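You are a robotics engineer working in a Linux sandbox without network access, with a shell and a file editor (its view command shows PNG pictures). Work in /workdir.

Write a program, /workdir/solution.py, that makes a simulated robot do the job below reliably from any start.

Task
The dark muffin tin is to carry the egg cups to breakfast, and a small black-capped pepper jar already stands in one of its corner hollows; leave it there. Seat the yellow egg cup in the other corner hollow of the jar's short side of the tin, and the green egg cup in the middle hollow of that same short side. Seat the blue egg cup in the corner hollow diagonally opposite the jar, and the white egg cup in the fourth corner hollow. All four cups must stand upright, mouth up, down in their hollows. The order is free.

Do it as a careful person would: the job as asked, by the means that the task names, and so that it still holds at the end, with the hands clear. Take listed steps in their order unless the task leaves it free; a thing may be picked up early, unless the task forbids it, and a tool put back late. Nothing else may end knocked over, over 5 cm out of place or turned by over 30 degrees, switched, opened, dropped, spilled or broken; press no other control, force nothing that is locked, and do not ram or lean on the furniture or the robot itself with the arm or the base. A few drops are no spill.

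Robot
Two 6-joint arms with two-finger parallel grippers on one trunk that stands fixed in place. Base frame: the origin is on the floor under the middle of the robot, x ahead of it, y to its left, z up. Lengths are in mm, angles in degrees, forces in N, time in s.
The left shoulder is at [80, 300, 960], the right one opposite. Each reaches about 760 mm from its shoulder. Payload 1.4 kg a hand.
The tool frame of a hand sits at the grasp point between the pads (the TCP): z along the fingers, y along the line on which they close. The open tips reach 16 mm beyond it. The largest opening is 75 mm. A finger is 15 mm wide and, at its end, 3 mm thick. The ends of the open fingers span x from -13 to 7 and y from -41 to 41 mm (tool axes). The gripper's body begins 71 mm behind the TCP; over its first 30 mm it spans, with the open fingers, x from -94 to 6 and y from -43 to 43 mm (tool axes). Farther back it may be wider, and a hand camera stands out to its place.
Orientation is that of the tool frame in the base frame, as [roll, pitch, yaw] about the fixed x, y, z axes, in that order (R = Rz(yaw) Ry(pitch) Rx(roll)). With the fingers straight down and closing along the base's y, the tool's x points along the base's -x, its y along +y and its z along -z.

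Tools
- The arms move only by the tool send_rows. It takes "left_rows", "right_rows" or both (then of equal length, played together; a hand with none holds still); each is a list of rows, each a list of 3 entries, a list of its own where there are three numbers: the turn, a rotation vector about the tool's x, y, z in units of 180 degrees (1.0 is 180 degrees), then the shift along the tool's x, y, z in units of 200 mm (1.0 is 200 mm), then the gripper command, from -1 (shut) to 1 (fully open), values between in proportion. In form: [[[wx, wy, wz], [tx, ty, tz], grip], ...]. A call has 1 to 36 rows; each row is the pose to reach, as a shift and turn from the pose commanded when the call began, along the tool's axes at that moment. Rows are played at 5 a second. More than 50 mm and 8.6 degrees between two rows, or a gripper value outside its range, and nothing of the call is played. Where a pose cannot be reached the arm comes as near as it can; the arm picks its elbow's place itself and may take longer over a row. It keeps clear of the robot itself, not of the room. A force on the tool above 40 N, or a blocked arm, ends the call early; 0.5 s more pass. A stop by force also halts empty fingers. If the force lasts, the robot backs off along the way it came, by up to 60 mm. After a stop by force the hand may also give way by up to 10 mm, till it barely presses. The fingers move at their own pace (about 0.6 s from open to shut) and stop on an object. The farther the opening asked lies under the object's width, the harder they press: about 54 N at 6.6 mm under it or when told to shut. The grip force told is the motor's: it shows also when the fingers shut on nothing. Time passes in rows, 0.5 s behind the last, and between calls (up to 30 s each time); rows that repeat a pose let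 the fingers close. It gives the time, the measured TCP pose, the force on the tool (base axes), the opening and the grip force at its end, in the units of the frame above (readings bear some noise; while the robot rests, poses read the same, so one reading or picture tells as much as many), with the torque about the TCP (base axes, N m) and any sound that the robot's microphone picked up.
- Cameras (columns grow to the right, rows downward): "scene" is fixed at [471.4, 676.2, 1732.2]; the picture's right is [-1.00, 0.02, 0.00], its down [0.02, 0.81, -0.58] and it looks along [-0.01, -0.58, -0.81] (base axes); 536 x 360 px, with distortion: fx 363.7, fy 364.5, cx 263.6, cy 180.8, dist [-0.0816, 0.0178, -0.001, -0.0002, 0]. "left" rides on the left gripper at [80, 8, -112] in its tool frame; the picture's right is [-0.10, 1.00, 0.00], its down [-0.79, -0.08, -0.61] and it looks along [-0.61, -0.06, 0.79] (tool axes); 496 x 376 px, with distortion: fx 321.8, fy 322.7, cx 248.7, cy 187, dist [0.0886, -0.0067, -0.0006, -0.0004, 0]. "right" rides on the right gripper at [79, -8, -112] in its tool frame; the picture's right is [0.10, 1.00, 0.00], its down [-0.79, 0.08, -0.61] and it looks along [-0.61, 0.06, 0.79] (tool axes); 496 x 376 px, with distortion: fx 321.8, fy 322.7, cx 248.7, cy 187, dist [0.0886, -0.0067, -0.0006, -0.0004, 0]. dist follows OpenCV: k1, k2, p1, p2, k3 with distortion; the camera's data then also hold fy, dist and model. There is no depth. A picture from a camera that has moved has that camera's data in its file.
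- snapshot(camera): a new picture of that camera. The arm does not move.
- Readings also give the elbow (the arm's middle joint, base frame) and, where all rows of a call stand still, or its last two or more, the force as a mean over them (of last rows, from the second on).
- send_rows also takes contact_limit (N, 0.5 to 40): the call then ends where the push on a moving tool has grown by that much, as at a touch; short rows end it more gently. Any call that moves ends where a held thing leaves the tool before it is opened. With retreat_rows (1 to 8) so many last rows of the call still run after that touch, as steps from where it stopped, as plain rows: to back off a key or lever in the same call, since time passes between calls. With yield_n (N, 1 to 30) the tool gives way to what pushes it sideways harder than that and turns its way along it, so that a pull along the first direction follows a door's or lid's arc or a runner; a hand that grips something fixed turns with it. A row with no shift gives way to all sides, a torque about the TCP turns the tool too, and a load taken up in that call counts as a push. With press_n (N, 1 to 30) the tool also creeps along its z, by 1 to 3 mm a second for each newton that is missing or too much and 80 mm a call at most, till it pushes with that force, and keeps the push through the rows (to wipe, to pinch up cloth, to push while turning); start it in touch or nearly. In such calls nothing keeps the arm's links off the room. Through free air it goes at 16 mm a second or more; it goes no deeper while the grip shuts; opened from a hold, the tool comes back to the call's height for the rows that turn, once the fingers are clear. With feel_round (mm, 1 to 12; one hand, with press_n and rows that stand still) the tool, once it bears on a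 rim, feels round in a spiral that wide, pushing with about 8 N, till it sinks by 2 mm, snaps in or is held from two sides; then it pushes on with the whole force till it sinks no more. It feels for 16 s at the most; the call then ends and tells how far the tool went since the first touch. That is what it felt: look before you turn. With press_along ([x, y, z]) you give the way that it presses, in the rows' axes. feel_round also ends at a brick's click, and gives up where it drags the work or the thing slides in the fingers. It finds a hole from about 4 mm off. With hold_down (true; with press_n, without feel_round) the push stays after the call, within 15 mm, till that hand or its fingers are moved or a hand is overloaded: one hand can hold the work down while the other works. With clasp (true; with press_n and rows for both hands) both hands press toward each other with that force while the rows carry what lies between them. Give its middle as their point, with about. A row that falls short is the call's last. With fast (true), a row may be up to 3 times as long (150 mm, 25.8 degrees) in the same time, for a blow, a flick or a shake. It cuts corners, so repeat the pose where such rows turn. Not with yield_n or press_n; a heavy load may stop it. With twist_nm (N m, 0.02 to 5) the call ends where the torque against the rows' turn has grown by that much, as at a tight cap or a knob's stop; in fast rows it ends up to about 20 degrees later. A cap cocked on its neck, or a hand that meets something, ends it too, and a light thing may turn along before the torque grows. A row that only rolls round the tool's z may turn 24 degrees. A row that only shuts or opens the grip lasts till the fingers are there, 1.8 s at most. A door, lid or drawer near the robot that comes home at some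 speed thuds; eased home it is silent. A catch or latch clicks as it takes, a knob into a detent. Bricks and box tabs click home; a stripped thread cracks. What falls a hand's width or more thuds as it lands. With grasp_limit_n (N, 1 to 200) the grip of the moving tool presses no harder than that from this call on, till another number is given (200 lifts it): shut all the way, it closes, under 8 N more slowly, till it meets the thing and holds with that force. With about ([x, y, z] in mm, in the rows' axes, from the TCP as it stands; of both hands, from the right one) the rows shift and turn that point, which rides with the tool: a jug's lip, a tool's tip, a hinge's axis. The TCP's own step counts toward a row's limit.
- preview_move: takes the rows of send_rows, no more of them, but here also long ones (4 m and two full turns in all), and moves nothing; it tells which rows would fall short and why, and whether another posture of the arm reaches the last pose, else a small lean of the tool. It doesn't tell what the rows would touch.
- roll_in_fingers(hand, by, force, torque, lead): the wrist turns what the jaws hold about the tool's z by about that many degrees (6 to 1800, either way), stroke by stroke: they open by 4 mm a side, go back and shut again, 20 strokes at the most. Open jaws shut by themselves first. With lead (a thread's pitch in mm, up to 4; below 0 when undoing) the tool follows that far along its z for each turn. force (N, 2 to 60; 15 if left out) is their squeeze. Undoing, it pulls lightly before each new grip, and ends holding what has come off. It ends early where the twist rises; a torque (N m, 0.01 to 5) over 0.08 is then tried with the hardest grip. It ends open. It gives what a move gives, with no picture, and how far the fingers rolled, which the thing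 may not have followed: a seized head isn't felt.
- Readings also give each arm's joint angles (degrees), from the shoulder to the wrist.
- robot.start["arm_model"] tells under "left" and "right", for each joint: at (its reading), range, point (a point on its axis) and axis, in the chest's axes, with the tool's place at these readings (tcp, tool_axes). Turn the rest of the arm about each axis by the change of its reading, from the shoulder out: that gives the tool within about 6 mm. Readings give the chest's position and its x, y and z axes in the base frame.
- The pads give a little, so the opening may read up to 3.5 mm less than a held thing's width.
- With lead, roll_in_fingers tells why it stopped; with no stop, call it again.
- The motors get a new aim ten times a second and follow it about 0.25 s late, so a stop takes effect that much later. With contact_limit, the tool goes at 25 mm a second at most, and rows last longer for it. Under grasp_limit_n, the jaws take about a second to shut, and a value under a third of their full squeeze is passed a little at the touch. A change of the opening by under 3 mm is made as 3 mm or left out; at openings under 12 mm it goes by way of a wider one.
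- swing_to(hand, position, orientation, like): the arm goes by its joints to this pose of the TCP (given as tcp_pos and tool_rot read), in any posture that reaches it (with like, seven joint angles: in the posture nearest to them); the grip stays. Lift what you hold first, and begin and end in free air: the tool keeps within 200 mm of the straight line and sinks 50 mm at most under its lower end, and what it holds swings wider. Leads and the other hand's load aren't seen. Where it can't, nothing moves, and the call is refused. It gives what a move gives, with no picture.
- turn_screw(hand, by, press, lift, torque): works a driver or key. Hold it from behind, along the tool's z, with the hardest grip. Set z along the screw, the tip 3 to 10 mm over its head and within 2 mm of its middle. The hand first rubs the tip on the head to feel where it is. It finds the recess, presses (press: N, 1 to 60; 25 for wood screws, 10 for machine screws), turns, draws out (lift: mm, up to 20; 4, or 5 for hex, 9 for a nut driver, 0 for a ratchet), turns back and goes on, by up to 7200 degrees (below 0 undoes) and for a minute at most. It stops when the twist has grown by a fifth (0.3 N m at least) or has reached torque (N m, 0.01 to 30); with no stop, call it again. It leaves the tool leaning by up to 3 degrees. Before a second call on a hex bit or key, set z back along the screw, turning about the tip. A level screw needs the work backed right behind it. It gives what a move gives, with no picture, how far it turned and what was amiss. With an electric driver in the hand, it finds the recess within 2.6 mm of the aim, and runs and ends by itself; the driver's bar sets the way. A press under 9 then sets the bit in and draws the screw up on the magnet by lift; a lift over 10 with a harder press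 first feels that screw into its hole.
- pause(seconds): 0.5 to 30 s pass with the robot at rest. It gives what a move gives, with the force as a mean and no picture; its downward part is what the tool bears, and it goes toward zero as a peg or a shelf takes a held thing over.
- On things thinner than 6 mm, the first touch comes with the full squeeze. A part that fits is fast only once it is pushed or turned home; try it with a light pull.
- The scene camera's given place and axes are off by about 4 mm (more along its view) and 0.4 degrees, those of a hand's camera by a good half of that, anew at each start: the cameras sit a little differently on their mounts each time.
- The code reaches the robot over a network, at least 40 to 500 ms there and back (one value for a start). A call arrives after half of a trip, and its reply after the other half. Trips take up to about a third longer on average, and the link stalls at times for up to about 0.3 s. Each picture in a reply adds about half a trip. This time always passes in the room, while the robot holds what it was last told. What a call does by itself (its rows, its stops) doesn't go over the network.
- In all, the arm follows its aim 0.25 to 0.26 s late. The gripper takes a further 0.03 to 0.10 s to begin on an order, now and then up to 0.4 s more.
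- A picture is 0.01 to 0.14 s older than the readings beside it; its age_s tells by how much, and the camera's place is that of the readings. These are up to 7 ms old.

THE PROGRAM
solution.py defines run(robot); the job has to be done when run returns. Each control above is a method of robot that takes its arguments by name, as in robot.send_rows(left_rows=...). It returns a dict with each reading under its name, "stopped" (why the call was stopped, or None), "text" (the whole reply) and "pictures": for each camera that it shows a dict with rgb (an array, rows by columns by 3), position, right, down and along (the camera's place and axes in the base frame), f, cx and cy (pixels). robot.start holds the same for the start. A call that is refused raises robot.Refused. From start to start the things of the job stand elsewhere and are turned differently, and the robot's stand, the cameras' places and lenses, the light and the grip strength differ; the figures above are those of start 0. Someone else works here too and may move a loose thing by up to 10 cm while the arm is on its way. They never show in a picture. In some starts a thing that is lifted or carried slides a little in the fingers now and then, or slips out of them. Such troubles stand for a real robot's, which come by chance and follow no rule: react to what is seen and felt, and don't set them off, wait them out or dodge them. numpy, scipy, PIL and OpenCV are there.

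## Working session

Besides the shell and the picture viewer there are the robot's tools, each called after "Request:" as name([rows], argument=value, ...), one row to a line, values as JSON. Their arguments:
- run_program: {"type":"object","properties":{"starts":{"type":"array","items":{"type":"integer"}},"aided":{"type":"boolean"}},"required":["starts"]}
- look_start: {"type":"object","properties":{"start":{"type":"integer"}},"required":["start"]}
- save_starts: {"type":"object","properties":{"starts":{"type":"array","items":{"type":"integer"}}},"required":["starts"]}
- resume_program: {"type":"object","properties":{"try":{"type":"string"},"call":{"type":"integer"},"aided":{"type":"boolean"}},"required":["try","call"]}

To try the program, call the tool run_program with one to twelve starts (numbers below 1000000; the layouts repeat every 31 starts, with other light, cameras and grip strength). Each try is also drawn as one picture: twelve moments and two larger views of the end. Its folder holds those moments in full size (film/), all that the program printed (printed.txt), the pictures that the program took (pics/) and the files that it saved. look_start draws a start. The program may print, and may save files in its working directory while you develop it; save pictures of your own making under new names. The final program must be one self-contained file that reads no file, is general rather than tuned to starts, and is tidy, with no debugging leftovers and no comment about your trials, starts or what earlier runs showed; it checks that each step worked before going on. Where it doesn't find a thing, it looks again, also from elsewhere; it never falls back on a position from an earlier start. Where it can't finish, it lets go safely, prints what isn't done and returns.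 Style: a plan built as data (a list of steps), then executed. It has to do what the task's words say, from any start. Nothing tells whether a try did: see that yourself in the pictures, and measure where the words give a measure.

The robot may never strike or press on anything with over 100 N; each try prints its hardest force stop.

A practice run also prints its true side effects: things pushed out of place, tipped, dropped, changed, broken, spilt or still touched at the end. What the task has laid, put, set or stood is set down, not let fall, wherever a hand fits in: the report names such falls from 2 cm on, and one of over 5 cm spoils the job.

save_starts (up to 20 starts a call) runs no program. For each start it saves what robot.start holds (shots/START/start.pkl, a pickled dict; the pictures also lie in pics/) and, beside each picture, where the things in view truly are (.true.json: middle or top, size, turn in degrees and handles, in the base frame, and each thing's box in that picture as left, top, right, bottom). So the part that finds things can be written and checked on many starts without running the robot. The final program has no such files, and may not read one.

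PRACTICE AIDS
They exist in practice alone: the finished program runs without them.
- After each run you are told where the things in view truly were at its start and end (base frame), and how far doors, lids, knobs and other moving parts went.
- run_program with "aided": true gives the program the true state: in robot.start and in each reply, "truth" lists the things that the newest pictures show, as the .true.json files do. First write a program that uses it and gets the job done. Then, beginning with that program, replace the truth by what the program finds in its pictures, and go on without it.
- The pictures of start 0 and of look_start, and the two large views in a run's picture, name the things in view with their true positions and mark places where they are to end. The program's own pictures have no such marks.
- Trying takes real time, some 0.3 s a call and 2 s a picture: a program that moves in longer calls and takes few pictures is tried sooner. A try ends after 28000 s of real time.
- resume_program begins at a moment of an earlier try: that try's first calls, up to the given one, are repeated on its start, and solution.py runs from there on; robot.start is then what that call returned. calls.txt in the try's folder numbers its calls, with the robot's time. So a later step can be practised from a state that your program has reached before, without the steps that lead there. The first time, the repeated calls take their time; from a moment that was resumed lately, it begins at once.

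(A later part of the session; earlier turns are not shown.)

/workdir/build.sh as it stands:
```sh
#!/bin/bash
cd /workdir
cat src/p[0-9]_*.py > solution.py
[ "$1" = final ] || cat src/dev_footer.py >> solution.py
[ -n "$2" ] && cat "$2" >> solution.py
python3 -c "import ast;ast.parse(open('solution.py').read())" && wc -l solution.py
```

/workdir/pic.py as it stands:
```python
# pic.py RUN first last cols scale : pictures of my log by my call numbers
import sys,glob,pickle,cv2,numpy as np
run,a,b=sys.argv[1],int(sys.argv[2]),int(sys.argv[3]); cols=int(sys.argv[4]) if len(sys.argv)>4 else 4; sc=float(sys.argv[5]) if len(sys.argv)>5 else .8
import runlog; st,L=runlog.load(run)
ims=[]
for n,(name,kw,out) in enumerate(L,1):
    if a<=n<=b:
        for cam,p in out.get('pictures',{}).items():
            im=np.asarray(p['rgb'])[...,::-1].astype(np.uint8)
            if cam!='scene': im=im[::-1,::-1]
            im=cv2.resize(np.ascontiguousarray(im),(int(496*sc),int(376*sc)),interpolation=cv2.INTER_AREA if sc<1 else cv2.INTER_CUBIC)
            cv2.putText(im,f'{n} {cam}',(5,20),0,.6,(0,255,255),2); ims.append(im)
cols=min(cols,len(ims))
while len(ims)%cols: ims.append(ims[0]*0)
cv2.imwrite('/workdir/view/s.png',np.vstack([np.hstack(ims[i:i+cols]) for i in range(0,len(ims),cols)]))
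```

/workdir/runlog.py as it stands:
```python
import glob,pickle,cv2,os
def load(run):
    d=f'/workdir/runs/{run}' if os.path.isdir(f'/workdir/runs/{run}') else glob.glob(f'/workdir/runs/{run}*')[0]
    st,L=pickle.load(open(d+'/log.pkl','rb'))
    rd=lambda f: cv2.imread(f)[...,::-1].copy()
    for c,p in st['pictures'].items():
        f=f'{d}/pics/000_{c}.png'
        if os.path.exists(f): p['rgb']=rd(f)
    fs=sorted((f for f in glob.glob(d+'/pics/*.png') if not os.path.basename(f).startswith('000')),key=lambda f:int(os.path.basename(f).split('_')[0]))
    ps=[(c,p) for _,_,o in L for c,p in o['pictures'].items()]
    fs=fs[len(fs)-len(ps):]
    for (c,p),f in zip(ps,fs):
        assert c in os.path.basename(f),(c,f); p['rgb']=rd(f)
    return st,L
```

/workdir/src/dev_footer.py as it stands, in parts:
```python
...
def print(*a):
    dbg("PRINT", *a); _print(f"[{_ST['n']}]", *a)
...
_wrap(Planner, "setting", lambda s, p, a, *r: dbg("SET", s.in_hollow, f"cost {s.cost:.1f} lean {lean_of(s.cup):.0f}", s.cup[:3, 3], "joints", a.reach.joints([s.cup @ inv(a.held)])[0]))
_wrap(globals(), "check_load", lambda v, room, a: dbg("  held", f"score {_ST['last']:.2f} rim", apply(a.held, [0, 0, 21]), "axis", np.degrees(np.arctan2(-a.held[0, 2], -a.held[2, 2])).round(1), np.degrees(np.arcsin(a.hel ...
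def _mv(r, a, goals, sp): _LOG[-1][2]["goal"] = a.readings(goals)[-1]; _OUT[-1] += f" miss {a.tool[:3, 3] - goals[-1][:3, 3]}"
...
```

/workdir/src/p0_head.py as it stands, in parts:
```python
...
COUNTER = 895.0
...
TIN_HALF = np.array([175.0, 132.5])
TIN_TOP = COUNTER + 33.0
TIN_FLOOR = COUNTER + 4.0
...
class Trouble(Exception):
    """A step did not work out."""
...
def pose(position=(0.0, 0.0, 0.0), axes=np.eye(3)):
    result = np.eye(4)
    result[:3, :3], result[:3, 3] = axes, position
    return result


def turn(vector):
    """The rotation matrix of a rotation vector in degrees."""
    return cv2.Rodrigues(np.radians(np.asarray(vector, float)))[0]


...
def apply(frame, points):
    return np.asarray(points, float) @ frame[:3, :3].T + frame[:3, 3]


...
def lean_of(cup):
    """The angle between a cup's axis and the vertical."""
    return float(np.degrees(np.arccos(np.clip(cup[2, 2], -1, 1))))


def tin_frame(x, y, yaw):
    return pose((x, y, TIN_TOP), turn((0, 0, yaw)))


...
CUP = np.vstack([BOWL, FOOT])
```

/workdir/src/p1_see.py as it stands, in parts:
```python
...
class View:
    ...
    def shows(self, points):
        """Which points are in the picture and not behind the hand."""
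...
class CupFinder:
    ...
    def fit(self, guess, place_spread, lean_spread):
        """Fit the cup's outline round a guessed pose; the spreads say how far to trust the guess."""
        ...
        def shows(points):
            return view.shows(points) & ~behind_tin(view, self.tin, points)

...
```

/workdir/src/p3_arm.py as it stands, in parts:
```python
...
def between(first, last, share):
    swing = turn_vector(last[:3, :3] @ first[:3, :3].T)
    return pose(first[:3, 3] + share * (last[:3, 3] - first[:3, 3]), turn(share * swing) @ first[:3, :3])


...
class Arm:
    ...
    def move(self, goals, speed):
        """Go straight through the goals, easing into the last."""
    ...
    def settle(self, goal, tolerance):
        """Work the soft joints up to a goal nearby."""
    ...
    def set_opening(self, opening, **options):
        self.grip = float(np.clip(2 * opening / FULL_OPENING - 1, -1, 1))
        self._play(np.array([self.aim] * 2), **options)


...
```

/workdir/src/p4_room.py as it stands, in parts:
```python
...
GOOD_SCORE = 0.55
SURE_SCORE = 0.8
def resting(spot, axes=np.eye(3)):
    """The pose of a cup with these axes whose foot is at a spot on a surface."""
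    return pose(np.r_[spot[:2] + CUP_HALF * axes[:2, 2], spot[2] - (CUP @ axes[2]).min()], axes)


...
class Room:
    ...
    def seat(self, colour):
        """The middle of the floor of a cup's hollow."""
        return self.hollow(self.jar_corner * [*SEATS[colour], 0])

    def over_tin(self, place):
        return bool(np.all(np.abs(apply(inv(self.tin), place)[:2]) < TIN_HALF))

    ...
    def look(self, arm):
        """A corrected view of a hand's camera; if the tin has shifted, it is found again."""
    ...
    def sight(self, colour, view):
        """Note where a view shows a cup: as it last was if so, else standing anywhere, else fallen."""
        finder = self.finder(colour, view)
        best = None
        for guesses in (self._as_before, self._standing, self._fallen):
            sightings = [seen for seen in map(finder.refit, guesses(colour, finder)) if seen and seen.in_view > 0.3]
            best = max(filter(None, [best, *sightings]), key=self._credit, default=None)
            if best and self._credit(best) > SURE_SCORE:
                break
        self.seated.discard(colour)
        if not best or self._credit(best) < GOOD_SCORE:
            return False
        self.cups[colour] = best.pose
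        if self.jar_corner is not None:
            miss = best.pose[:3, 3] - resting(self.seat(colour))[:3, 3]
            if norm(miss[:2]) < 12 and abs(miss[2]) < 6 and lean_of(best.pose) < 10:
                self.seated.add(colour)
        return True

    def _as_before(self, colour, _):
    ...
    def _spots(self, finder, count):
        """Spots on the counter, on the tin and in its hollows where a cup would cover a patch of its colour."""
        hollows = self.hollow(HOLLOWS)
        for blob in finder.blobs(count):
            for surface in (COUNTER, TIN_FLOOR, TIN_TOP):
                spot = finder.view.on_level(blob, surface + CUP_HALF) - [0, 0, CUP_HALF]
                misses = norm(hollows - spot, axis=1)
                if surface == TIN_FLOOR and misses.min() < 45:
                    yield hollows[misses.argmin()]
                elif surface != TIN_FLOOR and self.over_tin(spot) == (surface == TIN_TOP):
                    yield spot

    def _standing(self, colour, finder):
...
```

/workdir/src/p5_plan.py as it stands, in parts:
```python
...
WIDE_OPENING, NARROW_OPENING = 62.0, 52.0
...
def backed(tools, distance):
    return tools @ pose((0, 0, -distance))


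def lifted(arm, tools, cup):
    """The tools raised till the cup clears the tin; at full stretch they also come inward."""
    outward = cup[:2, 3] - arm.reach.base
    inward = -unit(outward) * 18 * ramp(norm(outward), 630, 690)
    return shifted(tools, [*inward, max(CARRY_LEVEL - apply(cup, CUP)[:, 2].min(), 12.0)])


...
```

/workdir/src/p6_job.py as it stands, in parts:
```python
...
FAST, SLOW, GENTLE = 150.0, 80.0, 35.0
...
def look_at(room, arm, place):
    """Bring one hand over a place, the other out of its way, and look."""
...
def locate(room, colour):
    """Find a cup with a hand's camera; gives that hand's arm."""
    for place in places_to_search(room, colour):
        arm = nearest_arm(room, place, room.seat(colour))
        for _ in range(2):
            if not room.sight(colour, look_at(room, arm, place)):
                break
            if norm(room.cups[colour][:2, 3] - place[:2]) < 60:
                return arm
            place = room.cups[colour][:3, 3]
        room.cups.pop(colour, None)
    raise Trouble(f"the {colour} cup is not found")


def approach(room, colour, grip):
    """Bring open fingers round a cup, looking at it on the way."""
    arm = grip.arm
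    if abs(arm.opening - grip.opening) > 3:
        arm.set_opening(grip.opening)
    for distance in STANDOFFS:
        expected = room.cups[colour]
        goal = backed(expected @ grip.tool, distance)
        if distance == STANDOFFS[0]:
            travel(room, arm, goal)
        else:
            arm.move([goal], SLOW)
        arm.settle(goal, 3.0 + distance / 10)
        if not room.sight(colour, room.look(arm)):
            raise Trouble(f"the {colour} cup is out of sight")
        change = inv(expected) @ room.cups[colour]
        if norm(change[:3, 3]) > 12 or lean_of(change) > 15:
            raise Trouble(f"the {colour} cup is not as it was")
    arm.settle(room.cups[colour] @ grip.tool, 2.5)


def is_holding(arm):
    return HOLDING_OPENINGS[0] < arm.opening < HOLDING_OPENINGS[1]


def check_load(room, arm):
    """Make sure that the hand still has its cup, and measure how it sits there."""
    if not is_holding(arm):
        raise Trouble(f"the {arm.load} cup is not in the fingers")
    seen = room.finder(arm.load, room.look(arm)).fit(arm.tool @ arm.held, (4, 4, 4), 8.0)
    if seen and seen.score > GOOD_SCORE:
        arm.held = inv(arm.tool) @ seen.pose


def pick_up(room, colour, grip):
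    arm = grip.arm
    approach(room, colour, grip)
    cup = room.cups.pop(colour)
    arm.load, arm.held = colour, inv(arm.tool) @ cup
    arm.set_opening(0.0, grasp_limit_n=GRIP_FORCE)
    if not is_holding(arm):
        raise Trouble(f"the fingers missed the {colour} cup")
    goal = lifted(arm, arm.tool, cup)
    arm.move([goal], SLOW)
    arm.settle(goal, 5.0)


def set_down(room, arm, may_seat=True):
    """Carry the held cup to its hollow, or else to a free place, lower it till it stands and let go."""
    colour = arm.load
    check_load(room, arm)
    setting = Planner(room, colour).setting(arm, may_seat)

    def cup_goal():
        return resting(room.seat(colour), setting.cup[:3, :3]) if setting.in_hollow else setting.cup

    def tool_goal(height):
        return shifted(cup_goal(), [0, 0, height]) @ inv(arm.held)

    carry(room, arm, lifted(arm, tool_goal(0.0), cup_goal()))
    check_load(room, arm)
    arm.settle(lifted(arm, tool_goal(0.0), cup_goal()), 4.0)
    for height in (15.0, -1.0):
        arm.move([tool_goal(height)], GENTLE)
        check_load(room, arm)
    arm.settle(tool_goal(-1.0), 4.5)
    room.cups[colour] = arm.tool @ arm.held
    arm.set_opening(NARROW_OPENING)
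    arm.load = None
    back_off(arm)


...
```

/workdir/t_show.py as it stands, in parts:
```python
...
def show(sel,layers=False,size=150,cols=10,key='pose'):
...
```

View /workdir/view/z.png

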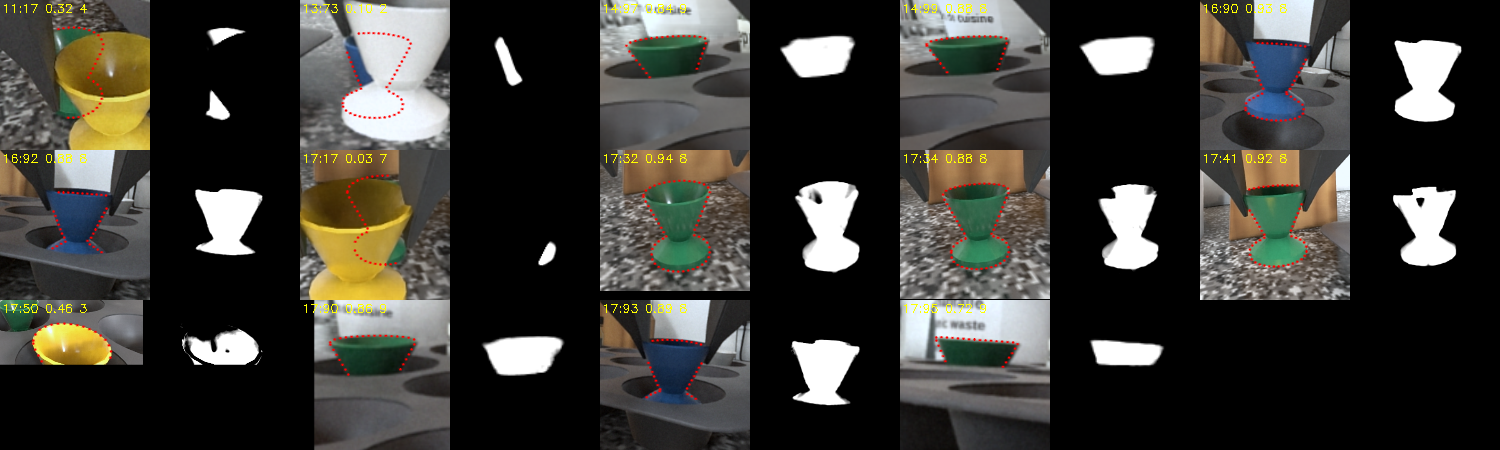

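```bash
cd /workdir && python3 - <<'EOF'
s=open('src/p4_room.py').read()
s=s.replace('''                misses = norm(hollows - spot, axis=1)
                if surface == TIN_FLOOR and misses.min() < 45:
                    yield hollows[misses.argmin()]
                elif surface != TIN_FLOOR and self.over_tin(spot) == (surface == TIN_TOP):
                    yield spot
''','''                misses = norm((hollows - spot)[:, :2], axis=1)
                if surface == TIN_FLOOR and misses.min() < 45:
                    yield hollows[misses.argmin()]
                elif surface == TIN_TOP and misses.min() > 22 and self.over_tin(spot):
                    yield spot
                elif surface == COUNTER and not self.over_tin(spot):
                    yield spot
''')
s=s.replace('''            miss = best.pose[:3, 3] - resting(self.seat(colour))[:3, 3]
            if norm(miss[:2]) < 12 and abs(miss[2]) < 6 and lean_of(best.pose) < 10:
                self.seated.add(colour)
        return True
''','''            seated = resting(self.seat(colour))
            miss = best.pose[:3, 3] - seated[:3, 3]
            if norm(miss[:2]) < 12 and abs(miss[2]) < 6 and lean_of(best.pose) < 8:
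                self.cups[colour] = seated
                self.seated.add(colour)
        return True

    def sight_loose_cups(self, view):
        """Bring up to date the cups outside their hollows that a view should show."""
        for colour in set(self.cups) - self.seated:
            if view.shows(apply(self.cups[colour], CUP)).mean() > 0.9:
                self.sight(colour, view)
''')
s=s.replace("for colour in set(self.cups) - self.seated:","for colour in sorted(set(self.cups) - self.seated):")
open('src/p4_room.py','w').write(s)

s=open('src/p6_job.py').read()
s=s.replace('''            if not room.sight(colour, look_at(room, arm, place)):
                break
            if norm(room.cups[colour][:2, 3] - place[:2]) < 60:
                return arm
''','''            view = look_at(room, arm, place)
            if not room.sight(colour, view):
                break
            if norm(room.cups[colour][:2, 3] - place[:2]) < 60:
                room.sight_loose_cups(view)
                return arm
''')
a=s.index("def check_load("); b=s.index("def pick_up(")
s=s[:a]+'''def measure_hold(room, arm):
    """Make sure that the hand still has its cup and see how it sits there; tells whether that has changed."""
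    if not is_holding(arm):
        raise Trouble(f"the {arm.load} cup is not in the fingers")
    finder, best = room.finder(arm.load, room.look(arm)), None
    for swing in (0, -15, 15, -30, 30):
        seen = finder.fit(arm.tool @ pose(axes=turn((0, swing, 0))) @ arm.held, (4, 4, 4), 8.0)
        if seen and seen.in_view > 0.3 and seen.score > (best.score + 0.05 if best else GOOD_SCORE):
            best = seen
        if best and best.score > SURE_SCORE:
            break
    before, arm.held = arm.held, inv(arm.tool) @ best.pose if best else arm.held
    return differ(before, arm.held, 8.0, 10.0)


'''+s[b:]
s=s.replace('''        change = inv(expected) @ room.cups[colour]
        if norm(change[:3, 3]) > 12 or lean_of(change) > 15:
''','''        if differ(expected, room.cups[colour], 12.0, 15.0):
''')
s=s.replace('''    colour = arm.load
    check_load(room, arm)
''','''    colour = arm.load
    measure_hold(room, arm)
''')
s=s.replace('''    carry(room, arm, lifted(arm, tool_goal(0.0), cup_goal()))
    check_load(room, arm)
''','''    def check_hold():
        if measure_hold(room, arm):
            raise Trouble(f"the {colour} cup has slid in the fingers")

    carry(room, arm, lifted(arm, tool_goal(0.0), cup_goal()))
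    check_hold()
''')
s=s.replace('''    for height in (15.0, -1.0):
        arm.move([tool_goal(height)], GENTLE)
        check_load(room, arm)
    arm.settle(tool_goal(-1.0), 4.5)
''','''    arm.move([tool_goal(15.0)], GENTLE)
    check_hold()
    arm.move([tool_goal(-1.0)], GENTLE)
    arm.settle(tool_goal(-1.0), 4.5)
''')
s=s.replace('''            arm.load = None
        if arm.load:''','''            arm.load = None
            arm.set_opening(NARROW_OPENING)
        if arm.load:''')
open('src/p6_job.py','w').write(s)
s=open('src/p0_head.py').read()
s=s.replace('''def tin_frame(''','''def differ(cup, other, distance, angle):
    change = inv(cup) @ other
    return norm(change[:3, 3]) > distance or lean_of(change) > angle


def tin_frame(''')
open('src/p0_head.py','w').write(s)
s=open('src/dev_footer.py').read()
s=s.replace('"check_load"','"measure_hold"')
open('src/dev_footer.py','w').write(s)
EOF
cat > src/x_drop.py <<'EOF'

# ---- practice test: let go once per cup part way along the carry
_carry = carry; _dropped = set()
def carry(room, arm, goal):
    c = arm.load
    if c not in _dropped:
        _dropped.add(c)
        rng = np.random.default_rng(int(abs(arm.read[0, 3] * 1000 + arm.read[1, 3] * 77)))
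        first = arm.tool
        fs = [f for f in np.linspace(0, 1, 40) if np.all(np.abs(apply(inv(room.tin), (between(first, goal, f) @ arm.held)[:3, 3])[:2]) < TIN_HALF + 18)]
        f = rng.choice(fs[:-5])
        _carry(room, arm, between(first, goal, f))
        arm.set_opening(56); arm.move([backed(arm.tool, 20)], SLOW); arm.set_opening(0.0)
        raise Trouble(f"TEST drop at {f:.2f}")
    _carry(room, arm, goal)
EOF
./build.sh dev src/x_drop.py
```

```text
1594 solution.py
```

Request:
run_program(starts=[0,18,19], aided=true)

```text
start 0: the program ran to its end; ended at 739 s after 270 calls; force stops 0; side effects: none; picture: runs/010_start0/film.png
truly, at the start (base frame, mm): egg cup middle [503.0, -50.0, 917.0], turned -158.0 degrees; muffin tin top [643.0, 60.0, 899.0], turned -90.0 degrees; egg cup middle [693.0, 395.0, 917.0], turned -11.0 degrees; muffin tin top [560.0, 300.0, 899.0], turned -90.0 degrees; egg cup middle [520.0, 430.0, 917.0], turned -79.0 degrees; muffin tin top [477.0, 300.0, 899.0], turned -90.0 degrees; egg cup middle [630.0, -43.0, 917.0], turned -53.0 degrees; muffin tin top [477.0, 60.0, 899.0], turned -90.0 degrees; probe thermometer middle [502.0, -381.0, 904.0], turned -160.0 degrees; muffin tin middle [560.0, 180.0, 911.0], turned -90.0 degrees; top cutlery drawer middle [595.0, 375.0, 796.0], slid to 0.0 (shut 0.0, open 410.0); top utensil drawer middle [595.0, -205.0, 796.0], slid to 0.0 (shut 0.0, open 410.0); pepper jar middle [643.0, 300.0, 941.0], turned -90.0 degrees; middle cutlery drawer middle [570.0, 375.0, 588.0], slid to 0.0 (shut 0.0, open 410.0); middle utensil drawer middle [570.0, -205.0, 588.0], slid to 0.0 (shut 0.0, open 410.0); kettle switch middle [703.0, -138.0, 933.0], turned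 to 0.0 degrees (shut 0.0, open 14.0)
truly, at the end (base frame, mm): egg cup middle [485.0, -131.0, 915.0], turned -41.0 degrees; muffin tin top [643.0, 60.0, 899.0], turned -90.0 degrees; egg cup middle [707.0, 430.0, 915.0], turned 161.0 degrees; muffin tin top [560.0, 300.0, 899.0], turned -90.0 degrees; egg cup middle [476.0, 300.0, 921.0], turned -94.0 degrees; muffin tin top [477.0, 300.0, 899.0], turned -90.0 degrees; egg cup middle [477.0, 58.0, 921.0], turned -18.0 degrees; muffin tin top [477.0, 60.0, 899.0], turned -90.0 degrees; thermometer button middle [466.0, -282.0, 917.0], slid to -0.0 (shut 0.0, open 5.0); probe thermometer middle [502.0, -381.0, 904.0], turned -160.0 degrees; cooker front left knob middle [380.0, -570.0, 857.0], turned to 180.0 degrees (shut 180.0, open 0.0); cooker back left knob middle [380.0, -674.0, 857.0], turned to 180.0 degrees (shut 180.0, open 0.0); muffin tin middle [560.0, 180.0, 911.0], turned -90.0 degrees; pepper jar middle [643.0, 300.0, 941.0], turned -90.0 degrees; top cutlery drawer middle [595.0, 375.0, 796.0], slid to 0.0 (shut 0.0, open 410.0); cooker back right knob middle [380.0, -777.0, 857.0], turned to 180.0 degrees (shut 180.0, open 0.0)
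truly, parts that move: top cutlery drawer slides from 0 (shut) to 410 (open) mm: 0 at the start, 0 to 0 on the way, 0 at the end; top utensil drawer slides from 0 (shut) to 410 (open) mm: 0 at the start, 0 to 0 on the way, 0 at the end; middle cutlery drawer slides from 0 (shut) to 410 (open) mm: 0 at the start, 0 to 0 on the way, 0 at the end; middle utensil drawer slides from 0 (shut) to 410 (open) mm: 0 at the start, 0 to 0 on the way, 0 at the end; kettle switch turns from 0 (shut) to 14 (open) degrees: 0 at the start, 0 to 0 on the way, 0 at the end; cooker back right knob turns from 180 (shut) to 0 (open) degrees: 180 at the start, 180 to 180 on the way, 180 at the end; cooker front left knob turns from 180 (shut) to 0 (open) degrees: 180 at the start, 180 to 180 on the way, 180 at the end; cooker back left knob turns from 180 (shut) to 0 (open) degrees: 180 at the start, 180 to 180 on the way, 180 at the end
[21] seat the yellow cup: TEST drop at 0.74
[61] seat the green cup: TEST drop at 0.26
[67] seat the green cup: no hand can take the cup as it lies
[69] seat the green cup: no hand can take the cup as it lies
[71] seat the green cup: no hand can take the cup as it lies
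[73] seat the green cup: no hand can take the cup as it lies
[89] seat the white cup: TEST drop at 0.38
[131] seat the white cup: the white cup is out of sight
[142] seat the white cup: the white cup is out of sight
[154] seat the white cup: the white cup is out of sight
[165] seat the white cup: the white cup is out of sight
[183] seat the blue cup: TEST drop at 0.56
[202] seat the green cup: no hand can take the cup as it lies
[204] seat the green cup: no hand can take the cup as it lies
[206] seat the green cup: no hand can take the cup as it lies
[208] seat the green cup: no hand can take the cup as it lies
[210] seat the green cup: no hand can take the cup as it lies
[220] seat the white cup: the white cup is out of sight
[232] seat the white cup: the tin is not where it was
[244] seat the white cup: the tin is not where it was
[256] seat the white cup: the tin is not where it was
[268] seat the white cup: the white cup is out of sight
[270] Not done: the green, white cup is not seated.

start 18: the program ran to its end; ended at 645 s after 224 calls; force stops 0; side effects: none; picture: runs/010_start18/film.png
truly, at the start (base frame, mm): egg cup middle [379.0, -187.0, 917.0], turned 93.0 degrees; muffin tin top [593.0, -90.0, 899.0], turned -90.0 degrees; egg cup middle [607.0, 269.0, 917.0], turned -162.0 degrees; muffin tin top [510.0, 150.0, 899.0], turned -90.0 degrees; egg cup middle [417.0, 271.0, 917.0], turned 79.0 degrees; muffin tin top [427.0, 150.0, 899.0], turned -90.0 degrees; egg cup middle [575.0, -192.0, 917.0], turned 83.0 degrees; muffin tin top [427.0, -90.0, 899.0], turned -90.0 degrees; thermometer button middle [416.0, -432.0, 917.0], slid to -0.0 (shut 0.0, open 5.0); probe thermometer middle [452.0, -531.0, 904.0], turned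 -160.0 degrees; top utensil drawer middle [545.0, -355.0, 796.0], slid to 0.0 (shut 0.0, open 410.0); top cutlery drawer middle [545.0, 225.0, 796.0], slid to 0.0 (shut 0.0, open 410.0); middle utensil drawer middle [520.0, -355.0, 588.0], slid to 0.0 (shut 0.0, open 410.0); kettle switch middle [653.0, -288.0, 933.0], turned to 0.0 degrees (shut 0.0, open 14.0); pepper jar middle [593.0, 150.0, 941.0], turned -90.0 degrees; middle cutlery drawer middle [520.0, 225.0, 588.0], slid to 0.0 (shut 0.0, open 410.0)
truly, at the end (base frame, mm): egg cup middle [379.0, -187.0, 917.0], turned 93.0 degrees; muffin tin top [593.0, -90.0, 899.0], turned -90.0 degrees; egg cup middle [510.0, 149.0, 921.0], turned 175.0 degrees; muffin tin top [510.0, 150.0, 899.0], turned -90.0 degrees; egg cup middle [389.0, 292.0, 915.0], turned 6.0 degrees; muffin tin top [427.0, 150.0, 899.0], turned -90.0 degrees; egg cup middle [426.0, -90.0, 921.0], turned 100.0 degrees; muffin tin top [427.0, -90.0, 899.0], turned -90.0 degrees; thermometer button middle [416.0, -432.0, 917.0], slid to -0.0 (shut 0.0, open 5.0); probe thermometer middle [452.0, -531.0, 904.0], turned -160.0 degrees; cooker front left knob middle [330.0, -720.0, 857.0], turned to 180.0 degrees (shut 180.0, open 0.0); top utensil drawer middle [545.0, -355.0, 796.0], slid to 0.0 (shut 0.0, open 410.0); top cutlery drawer middle [545.0, 225.0, 796.0], slid to 0.0 (shut 0.0, open 410.0); pepper jar middle [593.0, 150.0, 941.0], turned -90.0 degrees; kettle switch middle [653.0, -288.0, 933.0], turned to 0.0 degrees (shut 0.0, open 14.0)
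truly, parts that move: thermometer button slides from 0 (shut) to 5 (open) mm: -0 at the start, -0 to -0 on the way, -0 at the end; top utensil drawer slides from 0 (shut) to 410 (open) mm: 0 at the start, 0 to 0 on the way, 0 at the end; top cutlery drawer slides from 0 (shut) to 410 (open) mm: 0 at the start, 0 to 0 on the way, 0 at the end; middle utensil drawer slides from 0 (shut) to 410 (open) mm: 0 at the start, 0 to 0 on the way, 0 at the end; kettle switch turns from 0 (shut) to 14 (open) degrees: 0 at the start, 0 to 0 on the way, 0 at the end; middle cutlery drawer slides from 0 (shut) to 410 (open) mm: 0 at the start, 0 to 0 on the way, 0 at the end; compost bucket handle turns from 0 (shut) to 170 (open) degrees: -0 at the start, -0 to -0 on the way, -0 at the end; kettle lid turns from 0 (shut) to 82 (open) degrees: -0 at the start, -0 to -0 on the way, -0 at the end
[21] seat the yellow cup: TEST drop at 0.46
[36] seat the yellow cup: the left hand is held up
[49] seat the yellow cup: the left hand is held up
[63] seat the yellow cup: the left hand is held up
[77] seat the yellow cup: the left hand is held up
[97] seat the green cup: TEST drop at 0.85
[103] seat the white cup: no hand can take the cup as it lies
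[105] seat the white cup: no hand can take the cup as it lies
[107] seat the white cup: no hand can take the cup as it lies
[109] seat the white cup: no hand can take the cup as it lies
[111] seat the white cup: no hand can take the cup as it lies
[128] seat the blue cup: TEST drop at 0.79
[159] seat the yellow cup: the yellow cup is not as it was
[171] seat the yellow cup: the left hand is held up
[183] seat the yellow cup: the left hand is held up
[196] seat the yellow cup: the left hand is held up
[212] seat the yellow cup: the left hand is held up
[215] seat the white cup: no hand can take the cup as it lies
[217] seat the white cup: no hand can take the cup as it lies
[219] seat the white cup: no hand can take the cup as it lies
[221] seat the white cup: no hand can take the cup as it lies
[223] seat the white cup: no hand can take the cup as it lies
[224] Not done: the yellow, white cup is not seated.

start 19: the program ran to its end; ended at 489 s after 288 calls; force stops 0; side effects: egg cup on the floor; picture: runs/010_start19/film.png
truly, at the start (base frame, mm): egg cup middle [445.0, -241.0, 917.0], turned 133.0 degrees; muffin tin top [643.0, -140.0, 899.0], turned -90.0 degrees; egg cup middle [512.0, 202.0, 917.0], turned 12.0 degrees; muffin tin top [560.0, 100.0, 899.0], turned -90.0 degrees; egg cup middle [435.0, 198.0, 917.0], turned 88.0 degrees; muffin tin top [477.0, 100.0, 899.0], turned -90.0 degrees; egg cup middle [622.0, -242.0, 917.0], turned -65.0 degrees; muffin tin top [477.0, -140.0, 899.0], turned -90.0 degrees; probe thermometer middle [502.0, -581.0, 904.0], turned -160.0 degrees; top utensil drawer middle [595.0, -405.0, 796.0], slid to 0.0 (shut 0.0, open 410.0); top cutlery drawer middle [595.0, 175.0, 796.0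], slid to 0.0 (shut 0.0, open 410.0); muffin tin middle [560.0, -20.0, 911.0], turned -90.0 degrees; pepper jar middle [643.0, 100.0, 941.0], turned -90.0 degrees; kettle switch middle [703.0, -338.0, 933.0], turned to 0.0 degrees (shut 0.0, open 14.0); middle utensil drawer middle [570.0, -405.0, 588.0], slid to 0.0 (shut 0.0, open 410.0); middle cutlery drawer middle [570.0, 175.0, 588.0], slid to 0.0 (shut 0.0, open 410.0)
truly, at the end (base frame, mm): egg cup middle [645.0, -139.0, 921.0], turned 134.0 degrees; muffin tin top [643.0, -140.0, 899.0], turned -90.0 degrees; egg cup middle [558.0, 101.0, 921.0], turned 8.0 degrees; muffin tin top [560.0, 100.0, 899.0], turned -90.0 degrees; muffin tin top [477.0, 100.0, 899.0], turned -90.0 degrees; egg cup middle [477.0, -140.0, 921.0], turned -34.0 degrees; muffin tin top [477.0, -140.0, 899.0], turned -90.0 degrees; thermometer button middle [466.0, -482.0, 917.0], slid to -0.0 (shut 0.0, open 5.0); probe thermometer middle [502.0, -581.0, 904.0], turned -160.0 degrees; top utensil drawer middle [595.0, -405.0, 796.0], slid to 0.0 (shut 0.0, open 410.0); cooker front left knob middle [380.0, -770.0, 857.0], turned to 180.0 degrees (shut 180.0, open 0.0); kettle switch middle [703.0, -338.0, 933.0], turned to 0.0 degrees (shut 0.0, open 14.0)
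truly, parts that move: top utensil drawer slides from 0 (shut) to 410 (open) mm: 0 at the start, 0 to 0 on the way, 0 at the end; top cutlery drawer slides from 0 (shut) to 410 (open) mm: 0 at the start, 0 to 0 on the way, 0 at the end; kettle switch turns from 0 (shut) to 14 (open) degrees: 0 at the start, 0 to 0 on the way, 0 at the end; middle utensil drawer slides from 0 (shut) to 410 (open) mm: 0 at the start, 0 to 0 on the way, 0 at the end; middle cutlery drawer slides from 0 (shut) to 410 (open) mm: 0 at the start, 0 to 0 on the way, 0 at the end; cooker front left knob turns from 180 (shut) to 0 (open) degrees: 180 at the start, 180 to 180 on the way, 180 at the end; thermometer button slides from 0 (shut) to 5 (open) mm: -0 at the start, -0 to -0 on the way, -0 at the end; kettle lid turns from 0 (shut) to 82 (open) degrees: -0 at the start, -0 to -0 on the way, -0 at the end
[21] seat the yellow cup: TEST drop at 0.46
[40] seat the yellow cup: the yellow cup is not found
[55] seat the yellow cup: the yellow cup is not found
[70] seat the yellow cup: the yellow cup is not found
[85] seat the yellow cup: the yellow cup is not found
[102] seat the green cup: TEST drop at 0.67
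[143] seat the white cup: TEST drop at 0.69
[184] seat the blue cup: TEST drop at 0.56
[227] seat the yellow cup: the yellow cup is not found
[242] seat the yellow cup: the yellow cup is not found
[257] seat the yellow cup: the yellow cup is not found
[272] seat the yellow cup: the yellow cup is not found
[287] seat the yellow cup: the yellow cup is not found
[288] Not done: the yellow cup is not seated.
```

```bash
cd /workdir; sed -n '/^\[21 /,/^\[37 /p' runs/010_start18/debug.txt | cut -c1-185; echo ...; sed -n '/^\[10[0-3] /p' runs/010_start18/debug.txt | cut -c1-185; python3 pic.py 010_start18 22 38 3 0.8
```

```text
[21 t47] play l 2 tool [ 414.5  217.4 1001.4] p 17.8 lag [ 0.9 -0.   3.6] w 0.0 F [0.6, 0.6, -1.3] 41.4
[21 t47] PRINT seat the yellow cup: TEST drop at 0.46
[22 t49] play l 2 tool [ 414.5  217.3 1001.5] p 17.8 lag [0.9 0.1 3.5] w 52.3 F [-0.7, 1.2, -1.2] 0.0
[23 t51] play l 7 tool [ 283.4  246.7 1040. ] p 18.1 lag [-3.3  1.1 -1. ] w 52.3 F [1.8, -0.6, 2.0] 0.0 miss [-0.7 -1.1  0. ]
[24 t52] play l 2 tool [ 283.1  246.4 1039.8] p 18.0 lag [-3.   1.4 -0.8] w 62.2 F [1.6, 0.5, 1.6] 0.0
[25 t52] match left sup 0.96 n 270 x2 2 tin [511.3  33.3 -90. ] err [-0.5  4.4 -1.1 -1.3 -0.   2. ]
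[25 t52]   sight yellow True [392.6 295.7 913.4] lean 88 score 0.86 true [389.0, 292.0, 915.0] tilt 90 err [ 3.6  3.7 -1.6] 
[26 t56] play l 5 tool [ 289.6  296.2 1038.9] p 17.6 lag [2.6 0.3 2.2] w 62.2 F [-2.7, -1.7, -3.2] 0.0 miss [-0.4 -0.7 -1.1]
[27 t56] match left sup 0.91 n 207 x2 2 tin [510.3  34.  -90. ] err [ 0.6  4.7 -1.7 -1.  -0.1  2.3]
[27 t56]   sight yellow True [393.2 295.5 911.7] lean 90 score 0.87 true [389.0, 292.0, 915.0] tilt 90 err [ 4.2  3.5 -3.3] 
[27 t56]   sight green True [611.8 273.  915.1] lean 0 score 0.94 true [607.0, 269.0, 917.0] tilt 0 err [ 4.8  4.  -1.9] 
[27 t56]   sight yellow True [393.5 295.4 911.3] lean 90 score 0.87 true [389.0, 292.0, 915.0] tilt 90 err [ 4.5  3.4 -3.7] 
[27 t56] GRIP left cost 6.6 pitch 44.6 open 62.0 joints [ 27.4  29.7  87.7  81.4 -41.2  63.5]
[28 t64] play l 25 tool [385.9 352.4 953. ] p 44.1 lag [ 0.4  0.7 -2.9] w 62.2 F [1.5, 0.3, 1.0] 0.0 miss [-0.1 -0.7 -1.8]
[29 t64]   sight yellow True [387.3 293.1 919.9] lean 91 score 0.92 true [389.0, 292.0, 915.0] tilt 90 err [-1.7  1.1  4.9] 
[30 t66] play l 4 tool [382.6 328.  938.4] p 45.6 lag [ 1.7 -2.   2.7] w 62.2 F [2.3, 3.9, -1.4] 0.1 miss [-1.  -0.3 -0.7]
[31 t66]   sight yellow True [387.5 291.9 920. ] lean 89 score 0.91 true [389.0, 292.0, 915.0] tilt 90 err [-1.5 -0.1  5. ] 
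[32 t68] play l 4 tool [385.8 312.4 926.4] p 44.7 lag [ 0.3 -2.7 -0.6] w 62.2 F [3.4, 3.2, 0.6] 0.0 miss [0.3 1.1 2. ]
[33 t68]   sight yellow True [388.2 288.4 913.5] lean 96 score 0.84 true [389.0, 292.0, 915.0] tilt 90 err [-0.8 -3.6 -1.5] 
[34 t72] play l 4 tool [387.7 316.1 933.7] p 49.3 lag [ -1.6  -8.3 -21.6] w 62.2 F [-0.2, 3.1, 13.8] 0.0 miss [ 1.6  7.9 17.9]
[35 t73] play l 4 tool [386.9 315.4 932.9] p 49.5 lag [ -2.  -13.6 -28.5] w 61.9 F [1.9, 8.6, 20.0] 0.0 miss [ 0.8  7.3 17.1]
[36 t75] play l 4 tool [386.5 315.  933.8] p 49.4 lag [ -3.3 -17.1 -31.5] w 61.9 F [-1.9, 7.6, 21.4] 0.1 miss [ 0.3  6.8 18. ]
[36 t75] PRINT seat the yellow cup: the left hand is held up
[37 t77] play l 6 tool [384.3 350.4 963.9] p 51.2 lag [-0.9  1.7 -1.7] w 62.2 F [-3.0, -3.0, -0.2] 0.0 miss [ 3.6 -5.9 -5.7]
...
[100 t210] play l 2 tool [ 361.6  203.7 1034.2] p 16.5 lag [-0.7  0.8  2.8] w 61.9 F [0.7, 0.8, -0.4] 0.0
[101 t210] match left sup 0.93 n 359 x2 0 tin [510.4  34.1 -89.9] err [ 0.2  5.  -0.3 -1.2  0.1  2.1]
[101 t210]   sight green True [510.2 154.1 921. ] lean 0 score 0.00 true [510.0, 149.0, 921.0] tilt 0 err [0.2 5.1 0. ] seated
[101 t210]   sight white True [586.4 150.  925. ] lean 13 score 0.67 true [510.0, 149.0, 921.0] tilt 0 err [76.4  1.   4. ] 
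[102 t220] play l 5 tool [ 441.9  185.9 1037.9] p 18.1 lag [ 1.8  0.5 -0.3] w 61.9 F [-9.5, 1.5, -6.1] 0.0 miss [-0.2 -5.2 -2.1]
[103 t220] match left sup 0.85 n 377 x2 2 tin [510.5  34.8 -89.6] err [ 1.1  3.8 -0.2 -1.2  0.2  2. ]
[103 t220]   sight white True [591.9 149.2 915.2] lean 100 score 0.69 true [510.0, 149.0, 921.0] tilt 0 err [81.9  0.2 -5.8] 
[103 t220]   sight white True [591.9 149.2 915.2] lean 100 score 0.69 true [510.0, 149.0, 921.0] tilt 0 err [81.9  0.2 -5.8] 
[103 t220] PRINT seat the white cup: no hand can take the cup as it lies
```

View /workdir/view/s.png

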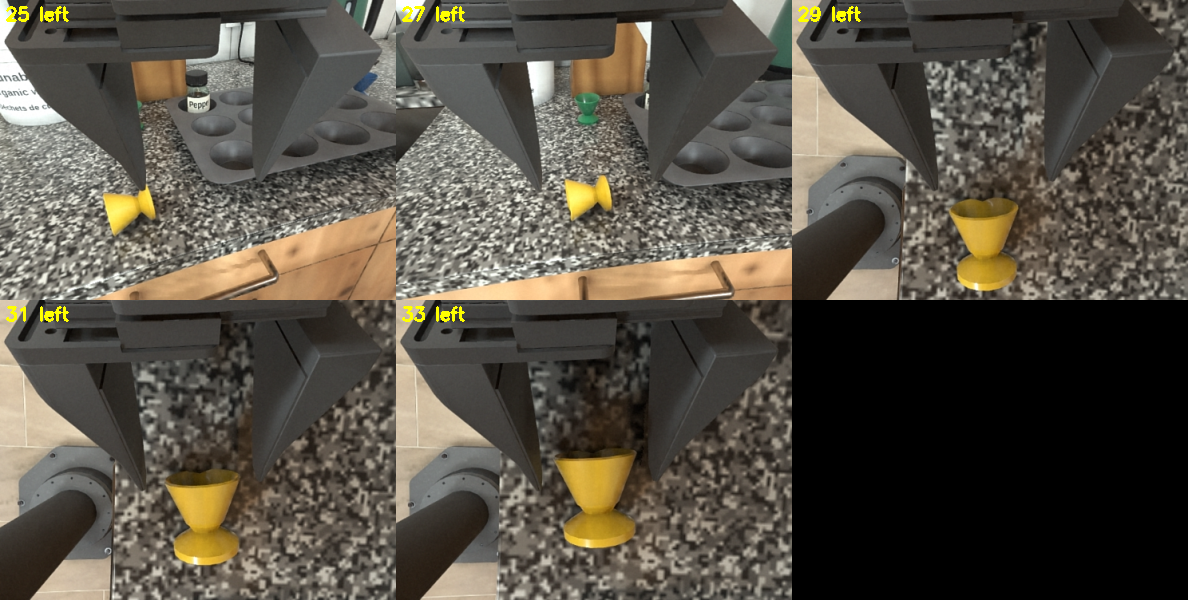

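```bash
cd /workdir && grep -E "sight|GRIP|PRINT|SET" runs/010_start0/debug.txt | sed -n '/^\[89 /,/^\[142 .*PRINT/p' | cut -c1-160; grep -E "match|PRINT" runs/010_start0/debug.txt | sed -n '/^\[22[0-9] /,/^\[232 .*PRINT/p' | cut -c1-150;  python3 pic.py 010_start0 120 142 3 0.8; python3 - <<'EOF'
import re,glob
for f in sorted(glob.glob('/workdir/runs/00[89]*/debug.txt')):
    L=[]
    for l in open(f):
        if 'GRIP' in l: L.append([])
        m=re.search(r'held score ([-\d.]+) rim \[(.*?)\] axis ([-\d.]+)',l)
        if m and float(m[1])>.8: L[-1].append([float(x) for x in m[2].split()]+[float(m[3])])
    import numpy as np
    print(f[18:26],[np.ptp(x,0)[[0,2,3]].round(0).tolist() for x in L if len(x)>1])
EOF
```

```text
[89 t184] PRINT seat the white cup: TEST drop at 0.38
[93 t190]   sight white True [ 606.  -100.4  915.7] lean 89 score 0.98 true [607.0, -101.0, 915.0] tilt 90 err [-1.   0.6  0.7] 
[95 t196]   sight white True [ 605.3 -100.5  916.3] lean 89 score 0.98 true [607.0, -101.0, 915.0] tilt 90 err [-1.7  0.5  1.3] 
[95 t196]   sight white True [ 605.2 -100.5  916.3] lean 89 score 0.97 true [607.0, -101.0, 915.0] tilt 90 err [-1.8  0.5  1.3] 
[95 t196] GRIP right cost 111.1 pitch 40.5 open 62.0 joints [19.3 42.3 53.2 44.2  3.8  5.2]
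[98 t209]   sight white True [605.5 -99.7 916.4] lean 90 score 0.96 true [607.0, -101.0, 915.0] tilt 90 err [-1.5  1.3  1.4] 
[98 t209] GRIP right cost 111.0 pitch 40.5 open 62.0 joints [19.3 42.4 52.9 44.3  3.9  5.2]
[101 t218]   sight white True [606.9 -99.5 915.9] lean 91 score 0.91 true [607.0, -101.0, 915.0] tilt 90 err [-0.1  1.5  0.9] 
[103 t221]   sight white True [607.2 -99.3 915.9] lean 90 score 0.89 true [607.0, -101.0, 915.0] tilt 90 err [0.2 1.7 0.9] 
[105 t223]   sight white True [607.4 -97.8 915.8] lean 88 score 0.87 true [607.0, -101.0, 915.0] tilt 90 err [0.4 3.2 0.8] 
[110 t231] SET False cost 110.4 lean 86 [ 485.  -128.9  916.3] joints [ 26.3  39.4  51.   81.8 -23.2 -65.6]
[120 t250]   sight white True [ 483.  -127.5  916.3] lean 88 score 0.95 true [485.0, -131.0, 915.0] tilt 90 err [-2.   3.5  1.3] 
[123 t259]   sight white True [ 483.5 -128.8  918.3] lean 88 score 0.97 true [485.0, -131.0, 915.0] tilt 90 err [-1.5  2.2  3.3] 
[123 t259]   sight blue True [633.5 -43.1 915.9] lean 0 score 0.95 true [630.0, -43.0, 917.0] tilt 0 err [ 3.5 -0.1 -1.1] 
[123 t259]   sight white True [ 483.4 -128.7  918.4] lean 88 score 0.97 true [485.0, -131.0, 915.0] tilt 90 err [-1.6  2.3  3.4] 
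[123 t259] GRIP right cost 16.0 pitch 48.1 open 62.0 joints [ 13.7  11.3 102.8  23.   24.5  24.2]
[127 t274]   sight white True [ 486.5 -129.2  914.7] lean 90 score 0.95 true [485.0, -131.0, 915.0] tilt 90 err [ 1.5  1.8 -0.3] 
[127 t274] GRIP right cost 17.3 pitch 50.4 open 62.0 joints [ 12.2  12.4 103.9  20.1  28.2  26.4]
[129 t282]   sight white True [ 485.7 -131.6  915.6] lean 89 score 0.71 true [485.0, -131.0, 915.0] tilt 90 err [ 0.7 -0.6  0.6] 
[131 t288]   sight white False
[131 t288] PRINT seat the white cup: the white cup is out of sight
[135 t302]   sight white True [ 485.  -130.2  916.5] lean 89 score 0.97 true [485.0, -131.0, 915.0] tilt 90 err [-0.   0.8  1.5] 
[135 t302]   sight blue True [632.8 -42.9 916. ] lean 0 score 0.95 true [630.0, -43.0, 917.0] tilt 0 err [ 2.8  0.1 -1. ] 
[135 t302]   sight white True [ 484.4 -129.5  917.1] lean 89 score 0.97 true [485.0, -131.0, 915.0] tilt 90 err [-0.6  1.5  2.1] 
[135 t302] GRIP right cost 16.2 pitch 48.7 open 62.0 joints [ 13.1  11.7 103.   22.4  25.8  25.2]
[138 t315]   sight white True [ 486.3 -128.6  915. ] lean 90 score 0.95 true [485.0, -131.0, 915.0] tilt 90 err [ 1.3  2.4 -0. ] 
[138 t315] GRIP right cost 16.9 pitch 50.4 open 62.0 joints [ 12.5  12.2 104.   19.9  27.7  25.9]
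[140 t324]   sight white True [ 485.3 -131.1  915.3] lean 89 score 0.75 true [485.0, -131.0, 915.0] tilt 90 err [ 0.3 -0.1  0.3] 
[142 t330]   sight white False
[142 t330] PRINT seat the white cup: the white cup is out of sight
[220 t553] match right sup 0.69 n 170 x2 0 tin [560.1 180.2 -90.2] err [ 1.8  1.8 -1.   0.4 -0.2  3.1]
[220 t553] match right sup 0.71 n 177 x2 0 tin [558.7 179.6 -91.5] err [ 1.8  1.9 -0.9  0.3 -0.2  3.1]
[220 t553] PRINT seat the white cup: the white cup is out of sight
[224 t569] match left sup 0.87 n 52 x2 1 tin [559.9 179.4 -90.3] err [ 1.5  1.  -2.7 -0.  -0.1  2.3]
[227 t583] match right sup 0.97 n 190 x2 0 tin [559.9 180.  -90.1] err [ 1.8  1.5 -1.   0.4 -0.3  3.3]
[229 t592] match right sup 0.71 n 266 x2 0 tin [559.9 180.1 -90.1] err [ 2.   1.8 -0.8  0.3 -0.3  3.1]
[231 t599] match right sup 0.62 n 155 x2 0 tin [559.8 180.2 -90.1] err [ 1.8  1.7 -1.1  0.4 -0.2  3.1]
[231 t599] match right sup 0.63 n 147 x2 0 tin [558.5 182.3 -91. ] err [ 1.9  1.7 -1.   0.3 -0.3  3.1]
[232 t599] match right sup 0.61 n 159 x2 1 tin [555.8 174.4 -91.6] err [ 1.9  1.5 -1.1  0.3 -0.2  3.1]
[232 t599] PRINT seat the white cup: the tin is not where it was
start0/d [[0.0, 0.0, 1.0], [0.0, 0.0, 0.0], [1.0, 1.0, 2.0]]
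start4/d [[1.0, 0.0, 1.0], [2.0, 1.0, 3.0], [0.0, 1.0, 2.0]]
start6/d [[1.0, 2.0, 1.0], [2.0, 2.0, 2.0], [1.0, 2.0, 8.0]]
start7/d [[2.0, 3.0, 2.0], [1.0, 1.0, 2.0], [0.0, 0.0, 1.0]]
start10/ [[1.0, 0.0, 1.0], [0.0, 1.0, 2.0], [1.0, 1.0, 3.0]]
start11/ [[0.0, 1.0, 1.0], [1.0, 2.0, 1.0], [0.0, 1.0, 2.0]]
start12/ [[1.0, 1.0, 1.0], [1.0, 1.0, 2.0], [0.0, 0.0, 2.0]]
start13/ [[1.0, 0.0, 0.0], [1.0, 0.0, 3.0], [0.0, 0.0, 1.0]]
start14/ [[1.0, 1.0, 1.0], [0.0, 1.0, 1.0], [0.0, 2.0, 3.0]]
start15/ [[1.0, 1.0, 1.0], [1.0, 3.0, 3.0], [0.0, 0.0, 0.0]]
start16/ [[2.0, 2.0, 1.0], [0.0, 1.0, 1.0], [2.0, 3.0, 1.0]]
start17/ [[0.0, 0.0, 1.0], [1.0, 1.0, 2.0], [2.0, 7.0, 5.0]]
start8/d [[1.0, 2.0, 2.0], [1.0, 1.0, 1.0], [2.0, 1.0, 1.0]]
start9/d [[1.0, 1.0, 1.0], [0.0, 2.0, 4.0], [1.0, 1.0, 1.0]]
```

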